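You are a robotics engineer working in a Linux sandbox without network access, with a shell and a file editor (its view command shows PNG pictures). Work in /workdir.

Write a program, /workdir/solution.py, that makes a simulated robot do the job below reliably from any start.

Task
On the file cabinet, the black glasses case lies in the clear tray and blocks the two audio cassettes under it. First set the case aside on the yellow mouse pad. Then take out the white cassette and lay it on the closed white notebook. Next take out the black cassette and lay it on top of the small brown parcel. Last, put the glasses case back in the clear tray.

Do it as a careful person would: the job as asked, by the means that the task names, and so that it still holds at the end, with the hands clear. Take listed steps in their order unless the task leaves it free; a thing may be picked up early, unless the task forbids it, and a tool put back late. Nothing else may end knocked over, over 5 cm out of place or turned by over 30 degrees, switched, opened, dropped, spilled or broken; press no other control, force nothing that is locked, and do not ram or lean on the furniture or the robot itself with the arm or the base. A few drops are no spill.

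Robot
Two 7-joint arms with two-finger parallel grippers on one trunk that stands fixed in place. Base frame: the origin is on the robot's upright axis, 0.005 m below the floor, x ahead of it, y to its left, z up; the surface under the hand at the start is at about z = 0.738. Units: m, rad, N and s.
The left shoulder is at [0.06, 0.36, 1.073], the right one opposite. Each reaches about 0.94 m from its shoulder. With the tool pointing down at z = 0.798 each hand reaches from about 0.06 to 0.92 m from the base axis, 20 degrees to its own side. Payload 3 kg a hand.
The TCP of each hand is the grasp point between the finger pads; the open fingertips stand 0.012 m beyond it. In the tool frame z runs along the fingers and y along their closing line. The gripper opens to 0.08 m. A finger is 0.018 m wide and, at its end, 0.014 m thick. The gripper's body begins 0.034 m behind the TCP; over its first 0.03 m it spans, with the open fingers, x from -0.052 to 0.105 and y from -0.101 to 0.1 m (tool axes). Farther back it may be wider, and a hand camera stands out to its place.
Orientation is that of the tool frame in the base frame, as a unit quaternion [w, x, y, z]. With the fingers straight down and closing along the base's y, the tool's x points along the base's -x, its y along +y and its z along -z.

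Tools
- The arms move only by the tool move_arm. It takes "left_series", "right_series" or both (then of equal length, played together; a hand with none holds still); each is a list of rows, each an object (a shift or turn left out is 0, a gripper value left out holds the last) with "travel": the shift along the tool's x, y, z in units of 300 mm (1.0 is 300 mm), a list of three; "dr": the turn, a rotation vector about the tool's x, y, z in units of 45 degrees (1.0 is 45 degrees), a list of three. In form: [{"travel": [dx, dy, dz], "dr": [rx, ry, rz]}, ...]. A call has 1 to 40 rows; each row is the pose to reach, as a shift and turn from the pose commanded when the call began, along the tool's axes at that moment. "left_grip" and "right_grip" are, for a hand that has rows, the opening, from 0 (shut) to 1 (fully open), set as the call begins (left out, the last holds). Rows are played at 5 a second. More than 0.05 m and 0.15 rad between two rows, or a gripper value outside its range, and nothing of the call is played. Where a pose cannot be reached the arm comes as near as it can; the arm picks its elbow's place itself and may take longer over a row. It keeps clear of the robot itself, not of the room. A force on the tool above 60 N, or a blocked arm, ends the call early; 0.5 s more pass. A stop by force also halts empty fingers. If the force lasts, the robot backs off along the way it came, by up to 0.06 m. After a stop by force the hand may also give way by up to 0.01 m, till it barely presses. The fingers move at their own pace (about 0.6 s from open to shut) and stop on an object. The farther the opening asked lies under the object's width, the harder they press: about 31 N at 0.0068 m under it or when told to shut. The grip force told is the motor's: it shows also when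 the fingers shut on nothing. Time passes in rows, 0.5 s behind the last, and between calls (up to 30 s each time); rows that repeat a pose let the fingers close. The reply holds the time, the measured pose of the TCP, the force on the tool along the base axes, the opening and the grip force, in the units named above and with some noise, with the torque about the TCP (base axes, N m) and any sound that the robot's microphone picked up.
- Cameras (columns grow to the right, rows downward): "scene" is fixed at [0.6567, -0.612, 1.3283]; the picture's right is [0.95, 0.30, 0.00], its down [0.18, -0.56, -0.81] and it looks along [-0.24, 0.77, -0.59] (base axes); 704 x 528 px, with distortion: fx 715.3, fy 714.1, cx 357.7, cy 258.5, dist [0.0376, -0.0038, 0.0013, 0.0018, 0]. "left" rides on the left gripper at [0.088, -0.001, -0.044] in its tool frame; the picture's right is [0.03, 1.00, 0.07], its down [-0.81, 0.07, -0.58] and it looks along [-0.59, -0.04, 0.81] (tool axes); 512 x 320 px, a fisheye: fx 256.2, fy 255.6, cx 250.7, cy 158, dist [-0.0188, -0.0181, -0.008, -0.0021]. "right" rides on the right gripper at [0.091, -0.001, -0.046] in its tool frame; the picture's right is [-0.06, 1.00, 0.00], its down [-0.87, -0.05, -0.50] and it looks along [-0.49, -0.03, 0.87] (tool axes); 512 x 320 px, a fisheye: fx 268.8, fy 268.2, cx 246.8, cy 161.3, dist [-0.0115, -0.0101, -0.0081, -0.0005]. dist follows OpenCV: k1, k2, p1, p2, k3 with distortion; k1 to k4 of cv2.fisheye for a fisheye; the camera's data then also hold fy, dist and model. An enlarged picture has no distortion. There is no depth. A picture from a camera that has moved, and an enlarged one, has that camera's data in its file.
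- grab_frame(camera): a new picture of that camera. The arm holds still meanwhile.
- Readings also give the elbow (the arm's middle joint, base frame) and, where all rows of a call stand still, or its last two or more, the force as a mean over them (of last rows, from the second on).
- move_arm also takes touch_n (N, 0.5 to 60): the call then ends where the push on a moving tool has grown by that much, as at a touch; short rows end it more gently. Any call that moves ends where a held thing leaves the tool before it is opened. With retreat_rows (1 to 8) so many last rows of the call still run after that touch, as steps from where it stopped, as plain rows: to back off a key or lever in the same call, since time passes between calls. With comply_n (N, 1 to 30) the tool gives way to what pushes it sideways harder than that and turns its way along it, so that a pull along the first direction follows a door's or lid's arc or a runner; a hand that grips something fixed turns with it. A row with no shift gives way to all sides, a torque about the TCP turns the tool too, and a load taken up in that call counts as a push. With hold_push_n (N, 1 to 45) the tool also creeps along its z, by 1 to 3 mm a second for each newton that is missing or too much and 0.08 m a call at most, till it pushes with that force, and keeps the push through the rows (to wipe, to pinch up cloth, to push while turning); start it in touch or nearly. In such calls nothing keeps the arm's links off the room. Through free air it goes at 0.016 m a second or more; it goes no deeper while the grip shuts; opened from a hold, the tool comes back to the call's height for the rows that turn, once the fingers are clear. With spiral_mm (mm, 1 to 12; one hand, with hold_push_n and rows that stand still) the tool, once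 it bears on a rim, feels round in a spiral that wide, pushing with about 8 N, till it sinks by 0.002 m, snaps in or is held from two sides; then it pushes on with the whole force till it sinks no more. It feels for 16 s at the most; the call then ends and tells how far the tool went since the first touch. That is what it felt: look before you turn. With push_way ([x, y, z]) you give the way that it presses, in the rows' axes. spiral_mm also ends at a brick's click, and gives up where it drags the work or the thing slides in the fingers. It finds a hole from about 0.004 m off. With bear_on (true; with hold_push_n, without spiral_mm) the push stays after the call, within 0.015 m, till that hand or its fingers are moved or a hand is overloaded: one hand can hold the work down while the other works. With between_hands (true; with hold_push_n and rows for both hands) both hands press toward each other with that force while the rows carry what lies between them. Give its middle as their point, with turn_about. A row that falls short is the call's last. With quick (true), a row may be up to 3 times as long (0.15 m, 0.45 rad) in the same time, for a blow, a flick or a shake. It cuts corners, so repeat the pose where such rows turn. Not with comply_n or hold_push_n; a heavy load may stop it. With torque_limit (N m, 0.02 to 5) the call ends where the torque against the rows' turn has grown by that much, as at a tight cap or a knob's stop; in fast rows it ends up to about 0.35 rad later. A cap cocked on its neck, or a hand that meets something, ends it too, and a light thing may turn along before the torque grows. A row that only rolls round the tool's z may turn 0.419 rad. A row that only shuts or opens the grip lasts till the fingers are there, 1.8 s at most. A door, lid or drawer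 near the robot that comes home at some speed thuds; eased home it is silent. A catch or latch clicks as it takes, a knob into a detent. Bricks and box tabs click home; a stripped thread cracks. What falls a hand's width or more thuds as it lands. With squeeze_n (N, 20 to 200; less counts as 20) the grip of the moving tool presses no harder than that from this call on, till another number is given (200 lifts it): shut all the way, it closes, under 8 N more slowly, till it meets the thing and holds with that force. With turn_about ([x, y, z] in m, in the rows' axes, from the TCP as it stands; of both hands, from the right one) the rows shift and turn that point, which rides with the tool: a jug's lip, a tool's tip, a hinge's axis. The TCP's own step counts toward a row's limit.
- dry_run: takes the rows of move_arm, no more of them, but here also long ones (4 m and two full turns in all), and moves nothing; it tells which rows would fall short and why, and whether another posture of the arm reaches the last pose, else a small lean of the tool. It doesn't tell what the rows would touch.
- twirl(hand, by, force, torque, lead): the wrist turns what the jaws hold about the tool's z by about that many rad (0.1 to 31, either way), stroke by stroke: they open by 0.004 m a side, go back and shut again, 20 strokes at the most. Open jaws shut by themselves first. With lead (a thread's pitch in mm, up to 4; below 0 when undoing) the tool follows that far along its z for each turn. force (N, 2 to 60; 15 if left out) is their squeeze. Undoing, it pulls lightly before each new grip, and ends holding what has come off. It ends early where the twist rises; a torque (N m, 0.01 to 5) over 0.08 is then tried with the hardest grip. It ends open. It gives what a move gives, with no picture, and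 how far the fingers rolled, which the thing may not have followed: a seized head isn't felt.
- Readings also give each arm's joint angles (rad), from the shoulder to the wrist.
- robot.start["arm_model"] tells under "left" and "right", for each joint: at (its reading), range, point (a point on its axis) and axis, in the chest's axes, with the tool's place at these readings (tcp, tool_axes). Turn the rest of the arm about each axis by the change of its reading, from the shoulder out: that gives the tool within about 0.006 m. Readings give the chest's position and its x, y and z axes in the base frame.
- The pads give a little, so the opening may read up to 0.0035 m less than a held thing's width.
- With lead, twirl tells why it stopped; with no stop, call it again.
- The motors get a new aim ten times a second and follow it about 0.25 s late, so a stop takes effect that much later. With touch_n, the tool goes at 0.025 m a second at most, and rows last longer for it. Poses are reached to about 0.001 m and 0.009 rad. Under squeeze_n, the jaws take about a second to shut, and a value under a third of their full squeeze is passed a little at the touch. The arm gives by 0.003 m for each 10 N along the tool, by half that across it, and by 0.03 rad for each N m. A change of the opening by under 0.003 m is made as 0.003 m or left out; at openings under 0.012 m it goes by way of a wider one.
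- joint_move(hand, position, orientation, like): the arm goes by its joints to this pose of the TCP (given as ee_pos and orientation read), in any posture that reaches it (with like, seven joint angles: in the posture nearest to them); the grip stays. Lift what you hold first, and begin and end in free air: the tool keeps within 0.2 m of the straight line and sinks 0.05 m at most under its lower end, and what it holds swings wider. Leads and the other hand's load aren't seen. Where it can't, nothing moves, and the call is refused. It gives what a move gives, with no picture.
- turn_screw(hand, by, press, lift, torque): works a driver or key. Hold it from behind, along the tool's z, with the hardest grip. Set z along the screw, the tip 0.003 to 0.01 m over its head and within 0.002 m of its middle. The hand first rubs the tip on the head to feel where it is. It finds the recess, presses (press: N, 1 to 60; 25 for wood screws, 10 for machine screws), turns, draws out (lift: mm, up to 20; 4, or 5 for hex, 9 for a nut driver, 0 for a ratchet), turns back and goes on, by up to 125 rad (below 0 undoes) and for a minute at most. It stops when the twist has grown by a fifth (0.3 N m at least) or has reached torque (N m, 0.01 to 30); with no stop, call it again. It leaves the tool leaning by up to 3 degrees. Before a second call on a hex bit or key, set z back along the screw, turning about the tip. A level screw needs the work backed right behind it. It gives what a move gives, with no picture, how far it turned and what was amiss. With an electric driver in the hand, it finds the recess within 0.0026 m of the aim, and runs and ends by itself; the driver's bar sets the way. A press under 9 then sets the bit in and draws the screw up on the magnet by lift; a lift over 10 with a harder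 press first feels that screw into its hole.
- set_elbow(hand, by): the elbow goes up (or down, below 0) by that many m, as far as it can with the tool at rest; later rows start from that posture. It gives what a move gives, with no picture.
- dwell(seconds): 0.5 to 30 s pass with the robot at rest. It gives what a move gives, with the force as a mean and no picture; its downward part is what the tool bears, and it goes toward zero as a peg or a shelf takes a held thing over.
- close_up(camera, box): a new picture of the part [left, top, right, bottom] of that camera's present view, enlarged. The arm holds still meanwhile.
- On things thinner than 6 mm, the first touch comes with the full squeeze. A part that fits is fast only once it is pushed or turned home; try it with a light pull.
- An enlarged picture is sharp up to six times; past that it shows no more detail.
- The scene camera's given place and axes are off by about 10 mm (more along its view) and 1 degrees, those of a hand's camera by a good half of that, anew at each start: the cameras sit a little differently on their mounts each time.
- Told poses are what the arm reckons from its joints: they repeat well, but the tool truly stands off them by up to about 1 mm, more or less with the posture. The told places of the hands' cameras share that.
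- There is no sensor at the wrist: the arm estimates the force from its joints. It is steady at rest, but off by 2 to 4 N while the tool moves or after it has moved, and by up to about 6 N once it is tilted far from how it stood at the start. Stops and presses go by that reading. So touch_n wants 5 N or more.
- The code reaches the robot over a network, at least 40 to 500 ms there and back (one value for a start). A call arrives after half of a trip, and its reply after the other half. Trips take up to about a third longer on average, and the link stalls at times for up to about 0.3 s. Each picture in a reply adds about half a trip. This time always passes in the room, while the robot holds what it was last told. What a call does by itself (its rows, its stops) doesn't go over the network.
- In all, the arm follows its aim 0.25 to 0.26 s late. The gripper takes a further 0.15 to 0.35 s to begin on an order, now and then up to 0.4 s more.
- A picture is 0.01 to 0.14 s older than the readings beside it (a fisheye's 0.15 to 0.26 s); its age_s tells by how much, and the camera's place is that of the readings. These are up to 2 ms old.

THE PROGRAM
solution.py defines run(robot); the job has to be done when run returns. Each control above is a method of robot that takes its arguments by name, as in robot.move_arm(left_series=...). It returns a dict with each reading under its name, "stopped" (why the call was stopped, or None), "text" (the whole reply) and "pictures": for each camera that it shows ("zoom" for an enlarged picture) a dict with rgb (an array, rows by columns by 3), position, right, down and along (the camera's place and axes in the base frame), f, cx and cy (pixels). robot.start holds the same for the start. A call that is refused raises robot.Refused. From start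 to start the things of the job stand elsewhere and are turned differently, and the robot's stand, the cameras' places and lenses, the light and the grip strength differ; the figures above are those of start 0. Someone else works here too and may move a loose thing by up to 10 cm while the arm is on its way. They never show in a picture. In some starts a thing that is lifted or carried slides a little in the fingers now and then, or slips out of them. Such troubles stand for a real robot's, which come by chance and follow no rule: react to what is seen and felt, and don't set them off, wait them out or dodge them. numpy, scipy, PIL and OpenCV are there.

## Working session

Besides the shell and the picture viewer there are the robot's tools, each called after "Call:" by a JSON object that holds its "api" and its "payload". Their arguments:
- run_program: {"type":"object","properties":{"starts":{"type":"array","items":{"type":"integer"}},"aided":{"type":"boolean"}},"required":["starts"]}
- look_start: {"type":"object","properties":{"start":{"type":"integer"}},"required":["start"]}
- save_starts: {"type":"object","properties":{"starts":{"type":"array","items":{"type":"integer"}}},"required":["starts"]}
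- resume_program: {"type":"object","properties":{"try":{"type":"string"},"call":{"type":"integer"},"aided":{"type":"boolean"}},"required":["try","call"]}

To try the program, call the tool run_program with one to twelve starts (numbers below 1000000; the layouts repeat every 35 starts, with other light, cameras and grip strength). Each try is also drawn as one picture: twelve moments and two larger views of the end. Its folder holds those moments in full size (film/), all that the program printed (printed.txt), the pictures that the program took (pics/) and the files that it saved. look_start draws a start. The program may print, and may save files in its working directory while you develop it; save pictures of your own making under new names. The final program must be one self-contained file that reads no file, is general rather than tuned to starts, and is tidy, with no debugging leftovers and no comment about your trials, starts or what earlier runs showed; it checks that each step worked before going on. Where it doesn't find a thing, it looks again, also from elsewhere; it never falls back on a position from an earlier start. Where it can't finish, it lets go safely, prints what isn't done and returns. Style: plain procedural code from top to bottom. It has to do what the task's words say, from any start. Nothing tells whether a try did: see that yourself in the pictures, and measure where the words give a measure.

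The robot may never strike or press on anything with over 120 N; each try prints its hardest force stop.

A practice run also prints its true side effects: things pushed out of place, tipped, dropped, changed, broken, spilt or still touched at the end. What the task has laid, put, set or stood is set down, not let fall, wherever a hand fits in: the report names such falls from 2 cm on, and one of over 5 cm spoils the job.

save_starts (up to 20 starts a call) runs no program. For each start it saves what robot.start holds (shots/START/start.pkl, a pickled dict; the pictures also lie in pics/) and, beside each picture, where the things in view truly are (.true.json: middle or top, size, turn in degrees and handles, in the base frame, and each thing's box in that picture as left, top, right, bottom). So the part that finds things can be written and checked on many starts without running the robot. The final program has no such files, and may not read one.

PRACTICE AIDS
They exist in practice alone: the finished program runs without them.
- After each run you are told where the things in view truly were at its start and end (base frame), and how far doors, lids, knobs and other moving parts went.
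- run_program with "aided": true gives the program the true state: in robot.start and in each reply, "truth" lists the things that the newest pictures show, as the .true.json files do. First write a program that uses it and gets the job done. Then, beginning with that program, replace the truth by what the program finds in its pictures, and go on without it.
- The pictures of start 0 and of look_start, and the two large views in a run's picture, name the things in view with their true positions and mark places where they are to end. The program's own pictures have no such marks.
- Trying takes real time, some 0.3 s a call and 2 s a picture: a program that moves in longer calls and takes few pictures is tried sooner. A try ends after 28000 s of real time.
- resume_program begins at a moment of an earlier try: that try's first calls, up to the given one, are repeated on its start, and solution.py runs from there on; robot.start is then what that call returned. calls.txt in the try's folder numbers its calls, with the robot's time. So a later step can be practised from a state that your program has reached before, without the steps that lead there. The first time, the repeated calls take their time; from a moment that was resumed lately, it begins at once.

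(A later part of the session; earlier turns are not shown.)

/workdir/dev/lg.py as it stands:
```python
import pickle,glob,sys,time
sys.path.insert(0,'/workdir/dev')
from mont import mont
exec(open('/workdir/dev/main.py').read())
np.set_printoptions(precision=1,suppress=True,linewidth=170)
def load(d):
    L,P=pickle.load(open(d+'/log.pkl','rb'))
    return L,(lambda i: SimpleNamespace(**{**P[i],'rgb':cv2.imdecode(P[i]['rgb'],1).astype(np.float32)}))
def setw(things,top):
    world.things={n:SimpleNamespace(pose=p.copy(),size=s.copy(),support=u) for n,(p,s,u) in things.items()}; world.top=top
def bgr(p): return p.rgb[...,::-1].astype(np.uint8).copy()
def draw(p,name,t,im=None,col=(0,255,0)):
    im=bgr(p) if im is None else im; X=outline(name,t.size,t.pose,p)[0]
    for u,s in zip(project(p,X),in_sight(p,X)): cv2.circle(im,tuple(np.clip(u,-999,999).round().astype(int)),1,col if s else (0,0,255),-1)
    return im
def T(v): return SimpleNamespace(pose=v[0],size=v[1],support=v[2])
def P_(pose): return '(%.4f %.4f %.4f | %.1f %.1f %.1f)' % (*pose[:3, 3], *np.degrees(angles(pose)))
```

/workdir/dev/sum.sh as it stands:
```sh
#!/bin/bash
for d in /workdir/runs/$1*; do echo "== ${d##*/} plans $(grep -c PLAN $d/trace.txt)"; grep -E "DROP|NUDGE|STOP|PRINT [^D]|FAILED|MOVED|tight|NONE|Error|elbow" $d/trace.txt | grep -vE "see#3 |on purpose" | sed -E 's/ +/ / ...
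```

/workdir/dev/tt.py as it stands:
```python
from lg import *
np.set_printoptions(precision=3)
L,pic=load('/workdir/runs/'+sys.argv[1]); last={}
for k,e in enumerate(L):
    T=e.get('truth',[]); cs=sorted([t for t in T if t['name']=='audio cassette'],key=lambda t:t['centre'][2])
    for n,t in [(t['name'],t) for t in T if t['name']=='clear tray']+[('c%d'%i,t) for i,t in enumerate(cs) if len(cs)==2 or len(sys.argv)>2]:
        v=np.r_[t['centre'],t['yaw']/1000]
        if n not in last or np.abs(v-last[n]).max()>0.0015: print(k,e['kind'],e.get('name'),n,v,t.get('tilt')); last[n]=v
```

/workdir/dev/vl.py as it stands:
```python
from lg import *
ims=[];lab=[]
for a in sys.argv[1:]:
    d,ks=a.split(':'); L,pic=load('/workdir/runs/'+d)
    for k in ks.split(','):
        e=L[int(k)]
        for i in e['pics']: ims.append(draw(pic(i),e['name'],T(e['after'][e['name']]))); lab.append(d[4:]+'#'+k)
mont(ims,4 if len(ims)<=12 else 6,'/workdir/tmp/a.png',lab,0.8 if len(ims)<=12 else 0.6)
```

Call:
{"api": "run_program", "payload": {"starts": [42,44,47,50,43,51], "aided": true}}

```text
start 42: the program ran to its end; ended at 848 s after 580 calls; force stops 0; side effects: none; picture: runs/016_start42/film.png
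truly, at the start (base frame, m): glasses case middle [0.754, -0.06, 0.777], turned -131.0 degrees; mouse pad middle [0.508, -0.086, 0.731], turned -41.0 degrees; audio cassette middle [0.755, -0.06, 0.753], turned -131.0 degrees; notebook middle [0.556, 0.066, 0.736], turned -135.0 degrees; audio cassette middle [0.755, -0.06, 0.742], turned -131.0 degrees; small parcel middle [0.659, 0.201, 0.759], turned -60.0 degrees; clear tray middle [0.753, -0.064, 0.752], turned -41.0 degrees; supplement bottle middle [0.701, 0.359, 0.782], turned 174.0 degrees; writing pad middle [0.732, -0.107, 0.731], turned -41.0 degrees
truly, at the end (base frame, m): glasses case middle [0.798, -0.093, 0.755], turned -132.0 degrees; mouse pad middle [0.508, -0.086, 0.731], turned -41.0 degrees; audio cassette middle [0.554, 0.064, 0.747], turned -45.0 degrees; notebook middle [0.556, 0.067, 0.736], turned -135.0 degrees; audio cassette middle [0.66, 0.2, 0.795], turned 120.0 degrees; small parcel middle [0.659, 0.201, 0.759], turned -60.0 degrees; clear tray middle [0.797, -0.09, 0.752], turned -41.0 degrees; fabric bundle middle [0.268, 0.723, 1.152], turned -43.0 degrees; fabric bundle middle [0.268, 0.725, 1.132], turned -39.0 degrees; fabric bundle middle [0.267, 0.725, 1.112], turned -41.0 degrees
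Done: the cassettes lie on the notebook and the parcel, and the glasses case is back in the tray.

start 44: the program ran to its end; ended at 695 s after 370 calls; force stops 0; side effects: none; picture: runs/016_start44/film.png
truly, at the start (base frame, m): glasses case middle [0.755, -0.026, 0.778], turned -137.0 degrees; mouse pad middle [0.507, -0.024, 0.729], turned -47.0 degrees; audio cassette middle [0.755, -0.026, 0.753], turned -137.0 degrees; notebook middle [0.576, 0.127, 0.734], turned -125.0 degrees; audio cassette middle [0.755, -0.026, 0.742], turned -137.0 degrees; small parcel middle [0.799, 0.196, 0.758], turned 0.0 degrees; clear tray middle [0.756, -0.025, 0.752], turned -47.0 degrees; supplement bottle middle [0.633, 0.305, 0.781], turned 92.0 degrees; supplement bottle middle [0.713, 0.373, 0.775], turned 110.0 degrees; writing pad middle [0.727, -0.07, 0.73], turned -47.0 degrees
truly, at the end (base frame, m): glasses case middle [0.504, -0.026, 0.751], turned 133.0 degrees; mouse pad middle [0.507, -0.024, 0.729], turned -47.0 degrees; audio cassette middle [0.719, 0.031, 0.733], turned -131.0 degrees; notebook middle [0.575, 0.128, 0.734], turned -125.0 degrees; audio cassette middle [0.787, -0.045, 0.742], turned -132.0 degrees; small parcel middle [0.799, 0.196, 0.758], turned 0.0 degrees; clear tray middle [0.788, -0.041, 0.752], turned -41.0 degrees; fabric bundle middle [0.313, 0.763, 1.151], turned -49.0 degrees; fabric bundle middle [0.313, 0.765, 1.131], turned -46.0 degrees; fabric bundle middle [0.312, 0.765, 1.111], turned -47.0 degrees
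Stopped: the white cassette could not be brought to the notebook.
Not done: white cassette to the notebook; black cassette to the parcel; glasses case to the tray

start 47: the program ran to its end; ended at 504 s after 314 calls; force stops 0; side effects: audio cassette was let fall 5 cm into its place; picture: runs/016_start47/film.png
truly, at the start (base frame, m): glasses case middle [0.788, -0.056, 0.783], turned -130.0 degrees; mouse pad middle [0.542, -0.086, 0.737], turned -40.0 degrees; audio cassette middle [0.788, -0.056, 0.759], turned -130.0 degrees; notebook middle [0.604, 0.083, 0.742], turned -121.0 degrees; audio cassette middle [0.788, -0.056, 0.748], turned -130.0 degrees; small parcel middle [0.702, 0.216, 0.765], turned -41.0 degrees; clear tray middle [0.786, -0.059, 0.758], turned -40.0 degrees; writing pad middle [0.766, -0.103, 0.737], turned -40.0 degrees
truly, at the end (base frame, m): glasses case middle [0.538, -0.09, 0.757], turned 140.0 degrees; mouse pad middle [0.542, -0.086, 0.737], turned -40.0 degrees; audio cassette middle [0.732, 0.016, 0.743], turned -130.0 degrees; notebook middle [0.604, 0.084, 0.742], turned -121.0 degrees; audio cassette middle [0.813, -0.074, 0.748], turned -130.0 degrees; small parcel middle [0.702, 0.216, 0.765], turned -41.0 degrees; clear tray middle [0.812, -0.078, 0.758], turned -40.0 degrees; fabric bundle middle [0.287, 0.718, 1.158], turned -41.0 degrees; fabric bundle middle [0.287, 0.72, 1.138], turned -38.0 degrees; fabric bundle middle [0.286, 0.72, 1.118], turned -40.0 degrees
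Stopped: the white cassette could not be brought to the notebook.
Not done: white cassette to the notebook; black cassette to the parcel; glasses case to the tray

start 50: the program ran to its end; ended at 588 s after 321 calls; force stops 0; side effects: audio cassette was let fall 5 cm into its place; picture: runs/016_start50/film.png
truly, at the start (base frame, m): glasses case middle [0.752, -0.175, 0.787], turned -140.0 degrees; mouse pad middle [0.505, -0.163, 0.74], turned -50.0 degrees; audio cassette middle [0.752, -0.175, 0.763], turned -140.0 degrees; notebook middle [0.593, -0.014, 0.745], turned -134.0 degrees; audio cassette middle [0.752, -0.175, 0.752], turned -140.0 degrees; small parcel middle [0.72, 0.112, 0.768], turned -52.0 degrees; clear tray middle [0.751, -0.177, 0.762], turned -50.0 degrees; writing pad middle [0.723, -0.218, 0.74], turned -50.0 degrees; paperback middle [0.935, 0.058, 0.822], turned -91.0 degrees
truly, at the end (base frame, m): glasses case middle [0.499, -0.168, 0.761], turned 128.0 degrees; mouse pad middle [0.505, -0.163, 0.74], turned -50.0 degrees; audio cassette middle [0.689, -0.135, 0.744], turned -139.0 degrees; notebook middle [0.593, -0.013, 0.745], turned -135.0 degrees; audio cassette middle [0.787, -0.218, 0.752], turned -139.0 degrees; small parcel middle [0.72, 0.112, 0.768], turned -52.0 degrees; clear tray middle [0.786, -0.22, 0.762], turned -48.0 degrees; fabric bundle middle [0.393, 0.674, 1.161], turned -51.0 degrees; fabric bundle middle [0.393, 0.676, 1.141], turned -48.0 degrees; fabric bundle middle [0.393, 0.676, 1.121], turned -50.0 degrees
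Stopped: the white cassette could not be brought to the notebook.
Not done: white cassette to the notebook; black cassette to the parcel; glasses case to the tray

start 43: the program ran to its end; ended at 725 s after 569 calls; force stops 0; side effects: none; picture: runs/016_start43/film.png
truly, at the start (base frame, m): glasses case middle [0.772, -0.089, 0.776], turned -135.0 degrees; mouse pad middle [0.524, -0.098, 0.729], turned -45.0 degrees; audio cassette middle [0.772, -0.089, 0.751], turned -135.0 degrees; notebook middle [0.603, 0.046, 0.733], turned -132.0 degrees; audio cassette middle [0.772, -0.089, 0.74], turned -135.0 degrees; small parcel middle [0.715, 0.182, 0.757], turned -33.0 degrees; clear tray middle [0.771, -0.09, 0.751], turned -45.0 degrees; writing pad middle [0.746, -0.134, 0.729], turned -45.0 degrees
truly, at the end (base frame, m): glasses case middle [0.787, -0.107, 0.754], turned 40.0 degrees; mouse pad middle [0.524, -0.098, 0.729], turned -45.0 degrees; audio cassette middle [0.6, 0.045, 0.745], turned 137.0 degrees; notebook middle [0.601, 0.048, 0.733], turned -133.0 degrees; audio cassette middle [0.716, 0.182, 0.793], turned -123.0 degrees; small parcel middle [0.715, 0.182, 0.757], turned -33.0 degrees; clear tray middle [0.794, -0.115, 0.751], turned -49.0 degrees; fabric bundle middle [0.342, 0.726, 1.15], turned -47.0 degrees; fabric bundle middle [0.342, 0.728, 1.13], turned -43.0 degrees; fabric bundle middle [0.341, 0.728, 1.11], turned -45.0 degrees
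Done: the cassettes lie on the notebook and the parcel, and the glasses case is back in the tray.

start 51: the program ran to its end; ended at 322 s after 195 calls; force stops 0; side effects: audio cassette was let fall 3 cm into its place; picture: runs/016_start51/film.png
truly, at the start (base frame, m): glasses case middle [0.868, -0.103, 0.786], turned -138.0 degrees; mouse pad middle [0.57, -0.109, 0.737], turned 6.0 degrees; audio cassette middle [0.869, -0.103, 0.76], turned -138.0 degrees; notebook middle [0.707, 0.048, 0.742], turned -135.0 degrees; audio cassette middle [0.869, -0.103, 0.749], turned -138.0 degrees; small parcel middle [0.818, 0.206, 0.766], turned -17.0 degrees; clear tray middle [0.869, -0.102, 0.76], turned -48.0 degrees; supplement bottle middle [0.69, -0.308, 0.789], turned 65.0 degrees; writing pad middle [0.84, -0.146, 0.738], turned -48.0 degrees; supplement bottle middle [0.926, 0.086, 0.789], turned -138.0 degrees
truly, at the end (base frame, m): glasses case middle [0.57, -0.114, 0.759], turned -174.0 degrees; mouse pad middle [0.57, -0.109, 0.737], turned 6.0 degrees; audio cassette middle [0.828, -0.064, 0.776], turned -138.0 degrees; notebook middle [0.707, 0.048, 0.742], turned -135.0 degrees; audio cassette middle [0.87, -0.105, 0.749], turned -138.0 degrees; small parcel middle [0.818, 0.206, 0.766], turned -17.0 degrees; clear tray middle [0.869, -0.102, 0.76], turned -48.0 degrees; fabric bundle middle [0.424, 0.68, 1.159], turned -50.0 degrees; fabric bundle middle [0.424, 0.682, 1.139], turned -47.0 degrees; fabric bundle middle [0.424, 0.682, 1.119], turned -48.0 degrees
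Stopped: the white cassette is nowhere to be seen.
Not done: white cassette to the notebook; black cassette to the parcel; glasses case to the tray
```

```bash
cd /workdir/dev; ./sum.sh 016_start44 22; ./sum.sh 016_start47 14;  ./sum.sh 016_start50 12; ./sum.sh 016_start51 6; python tt.py 016_start47 | grep tray | head -8
```

```text
== 016_start44 plans 17
 181.5 DROP case call 96
 185.8 see#15 case 0.73 (0.7373 -0.0184 0.7883 | 55.8 -6.7 -0.0) MOVED 0.025 ERR [ 3 13 10] yaw 13 tilt 0
 200.4 see#19 case 0.92 (0.7482 -0.0248 0.7773 | -136.9 -0.6 0.0) MOVED 0.017 ERR [-2 -1 -1] yaw 0 tilt 0
 221.7  glasses case again: the fingers did not get round the glasses case
 345.6 DROP white call 193
 349.8 see#41 white 0.99 (0.6356 0.0731 0.7477 | -137.5 -0.8 -0.4) MOVED 0.055 ERR [ 0 -2 2] yaw -0 tilt 0
 386.4 DROP white call 216
 390.9 see#46 white 0.99 (0.6646 0.0530 0.7428 | -131.1 -1.9 -14.2) MOVED 0.061 ERR [ 0 -1 1] yaw -0 tilt 14
 390.9 PLAN#49 NONE white call 225
 390.9 NUDGE [ 11. -10. 0.] 1.8s
 420.2 see#50 white 0.98 (0.6769 0.0429 0.7410 | -130.7 -1.0 -11.0) MOVED 0.016 ERR [0 0 1] yaw 0 tilt 11
 420.2 PLAN#53 NONE white call 238
 420.2 NUDGE [-0. -0. 0.] 1.5s
 483.0  white cassette again: the fingers did not get round the white cassette
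 488.6 PLAN#61 NONE white call 273
 488.6 NUDGE [ 4. -3. 0.] 1.7s
 517.0 PLAN#65 NONE white call 286
 517.0 NUDGE [-3. -4. 0.] 0.5s
 541.6 PLAN#69 NONE white call 299
 541.6 NUDGE [10. 1. 0.] 0.5s
 565.4 PLAN#73 NONE white call 311
 565.4 NUDGE [ 4. -3. 0.] 0.8s
== 016_start47 plans 14
 149.4 DROP case call 95
 152.9 see#15 case 0.95 (0.6326 -0.0805 0.7569 | -141.6 -4.0 0.0) MOVED 0.058 ERR [0 1 1] yaw 0 tilt 3
 242.5 DROP white call 164
 246.0 see#31 white FAILED (0.7208 -0.0089 0.8106 | -129.8 0.0 0.0) ERR [ 4 2 49] yaw 0 tilt 44
 253.6 see#32 white 0.97 (0.7214 -0.0053 0.7622 | -129.9 -0.3 43.3) MOVED 0.049 ERR [1 0 0] yaw 0 tilt 44
 253.6 PLAN#35 NONE white call 177
 253.6 NUDGE [-26. -31. 0.] 0.7s
 285.5 see#36 white 0.99 (0.7080 -0.0149 0.7419 | -128.5 -0.2 3.3) MOVED 0.026 ERR [-1 1 -1] yaw 0 tilt 3
 285.5 PLAN#39 NONE white call 191
 285.5 NUDGE [10. 1. 0.] 0.8s
 305.1 PLAN#43 NONE white call 203
 305.1 NUDGE [ 4. -3. 0.] 0.7s
 323.8 PLAN#47 NONE white call 215
 323.8 NUDGE [ 4. -3. 0.] 0.6s
== 016_start50 plans 14
 65.7 elbow [-0.148, 0.243, 0.506] None
 175.6 DROP case call 99
 179.7 see#15 case 0.96 (0.5929 -0.1720 0.7634 | -152.0 1.6 -0.0) MOVED 0.055 ERR [0 0 0] yaw 0 tilt 5
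 292.6 DROP white call 169
 297.2 see#31 white FAILED (0.7073 -0.1326 0.8139 | -139.6 0.0 0.0) ERR [ 1 20 47] yaw -1 tilt 50
 307.1 see#32 white FAILED (0.7073 -0.1326 0.8139 | -139.6 0.0 0.0) ERR [ 1 20 47] yaw -1 tilt 50
 316.7 see#33 white FAILED (0.7073 -0.1326 0.8139 | -139.6 0.0 0.0) ERR [ 1 20 47] yaw -1 tilt 50
 327.3 see#34 white 0.91 (0.6887 -0.1229 0.7491 | -147.0 -21.8 -8.1) MOVED 0.068 ERR [ 1 4 -19] yaw -8 tilt 50
 340.6 see#38 white FAILED (0.6887 -0.1229 0.7491 | -147.0 -21.8 -8.1) ERR [ 1 4 -19] yaw -8 tilt 50
 340.6 see#39 white FAILED (0.6887 -0.1229 0.7491 | -147.0 -21.8 -8.1) ERR [ 1 4 -19] yaw -8 tilt 50
 350.8 see#40 white 0.99 (0.6950 -0.1175 0.7664 | -139.7 -0.2 50.0) MOVED 0.019 ERR [ 0 0 -1] yaw -1 tilt 50
 350.8 PLAN#43 NONE white call 204
== 016_start51 plans 3
 140.4 DROP case call 92
 143.7 see#15 case 0.96 (0.6211 -0.1063 0.7593 | -138.4 -0.4 0.0) MOVED 0.056 ERR [ 0 -1 0] yaw -0 tilt 0
 222.3 DROP white call 160
 225.7 see#31 white FAILED (0.8257 -0.0621 0.8093 | -138.2 0.0 0.0) ERR [ 0 -3 33] yaw -0 tilt 70
 230.7 see#32 white FAILED (0.8257 -0.0621 0.8093 | -138.2 0.0 0.0) ERR [ 0 -3 33] yaw -0 tilt 70
 236.0 see#33 white FAILED (0.8257 -0.0621 0.8093 | -138.2 0.0 0.0) ERR [ 0 -3 33] yaw -0 tilt 70
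0 survey None clear tray [ 0.786 -0.059  0.758 -0.04 ] 0
36 recognise white clear tray [ 0.79  -0.062  0.758 -0.038] 0
40 recognise white clear tray [ 0.795 -0.065  0.758 -0.04 ] 0
44 recognise white clear tray [ 0.799 -0.068  0.758 -0.04 ] 0
48 recognise white clear tray [ 0.802 -0.071  0.758 -0.04 ] 0
52 recognise white clear tray [ 0.805 -0.073  0.758 -0.04 ] 0
56 recognise white clear tray [ 0.807 -0.074  0.758 -0.04 ] 0
60 recognise white clear tray [ 0.809 -0.075  0.758 -0.04 ] 0
```

```bash
cd /workdir/dev; python vl.py 016_start44:15,53 016_start47:32,40 016_start50:40 016_start51:31
```

```text
Traceback (most recent call last):
  File "/workdir/dev/vl.py", line 7, in <module>
    for i in e['pics']: ims.append(draw(pic(i),e['name'],T(e['after'][e['name']]))); lab.append(d[4:]+'#'+k)
             ~^^^^^^^^
KeyError: 'pics'
```

View /workdir/tmp/a.png

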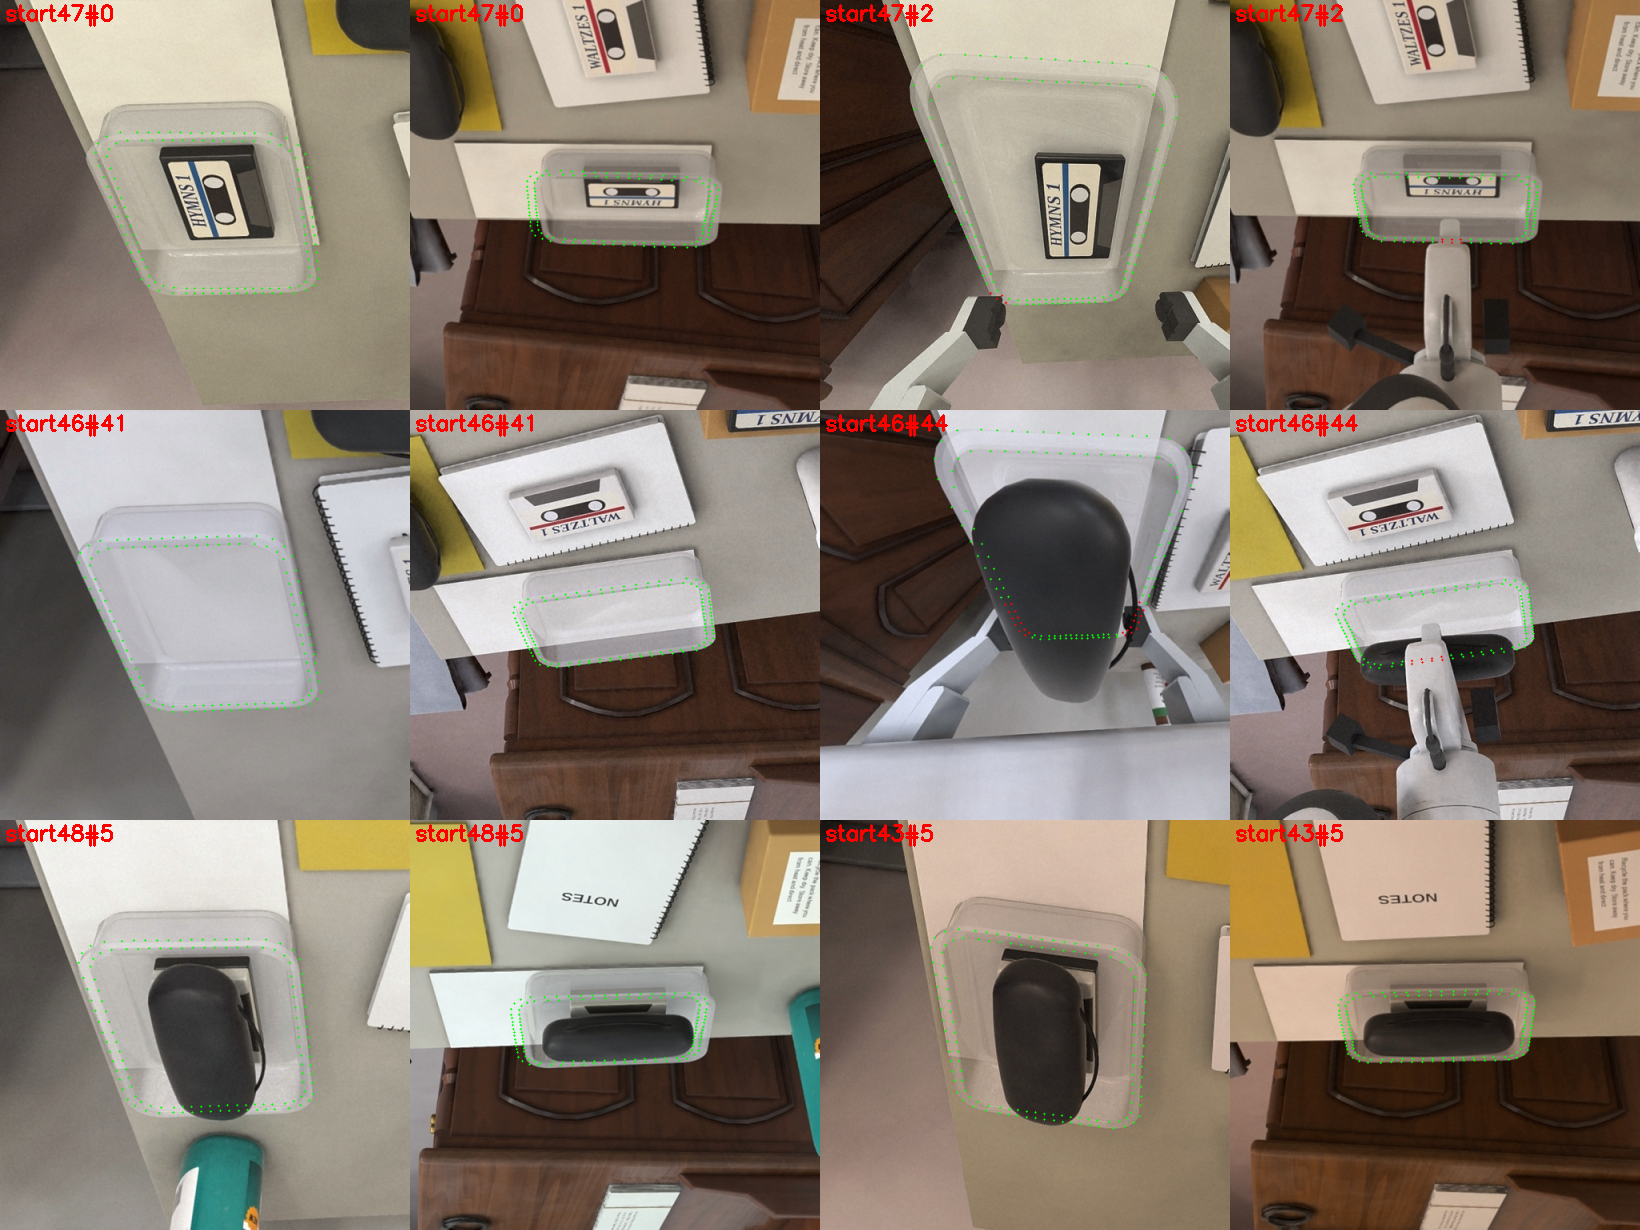

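```bash
cd /workdir/dev; python vl.py 016_start44:15,50 016_start47:32,40 016_start50:40 016_start51:31 && cp ../tmp/a.png ../tmp/b.png
```

```text
(no output)
```

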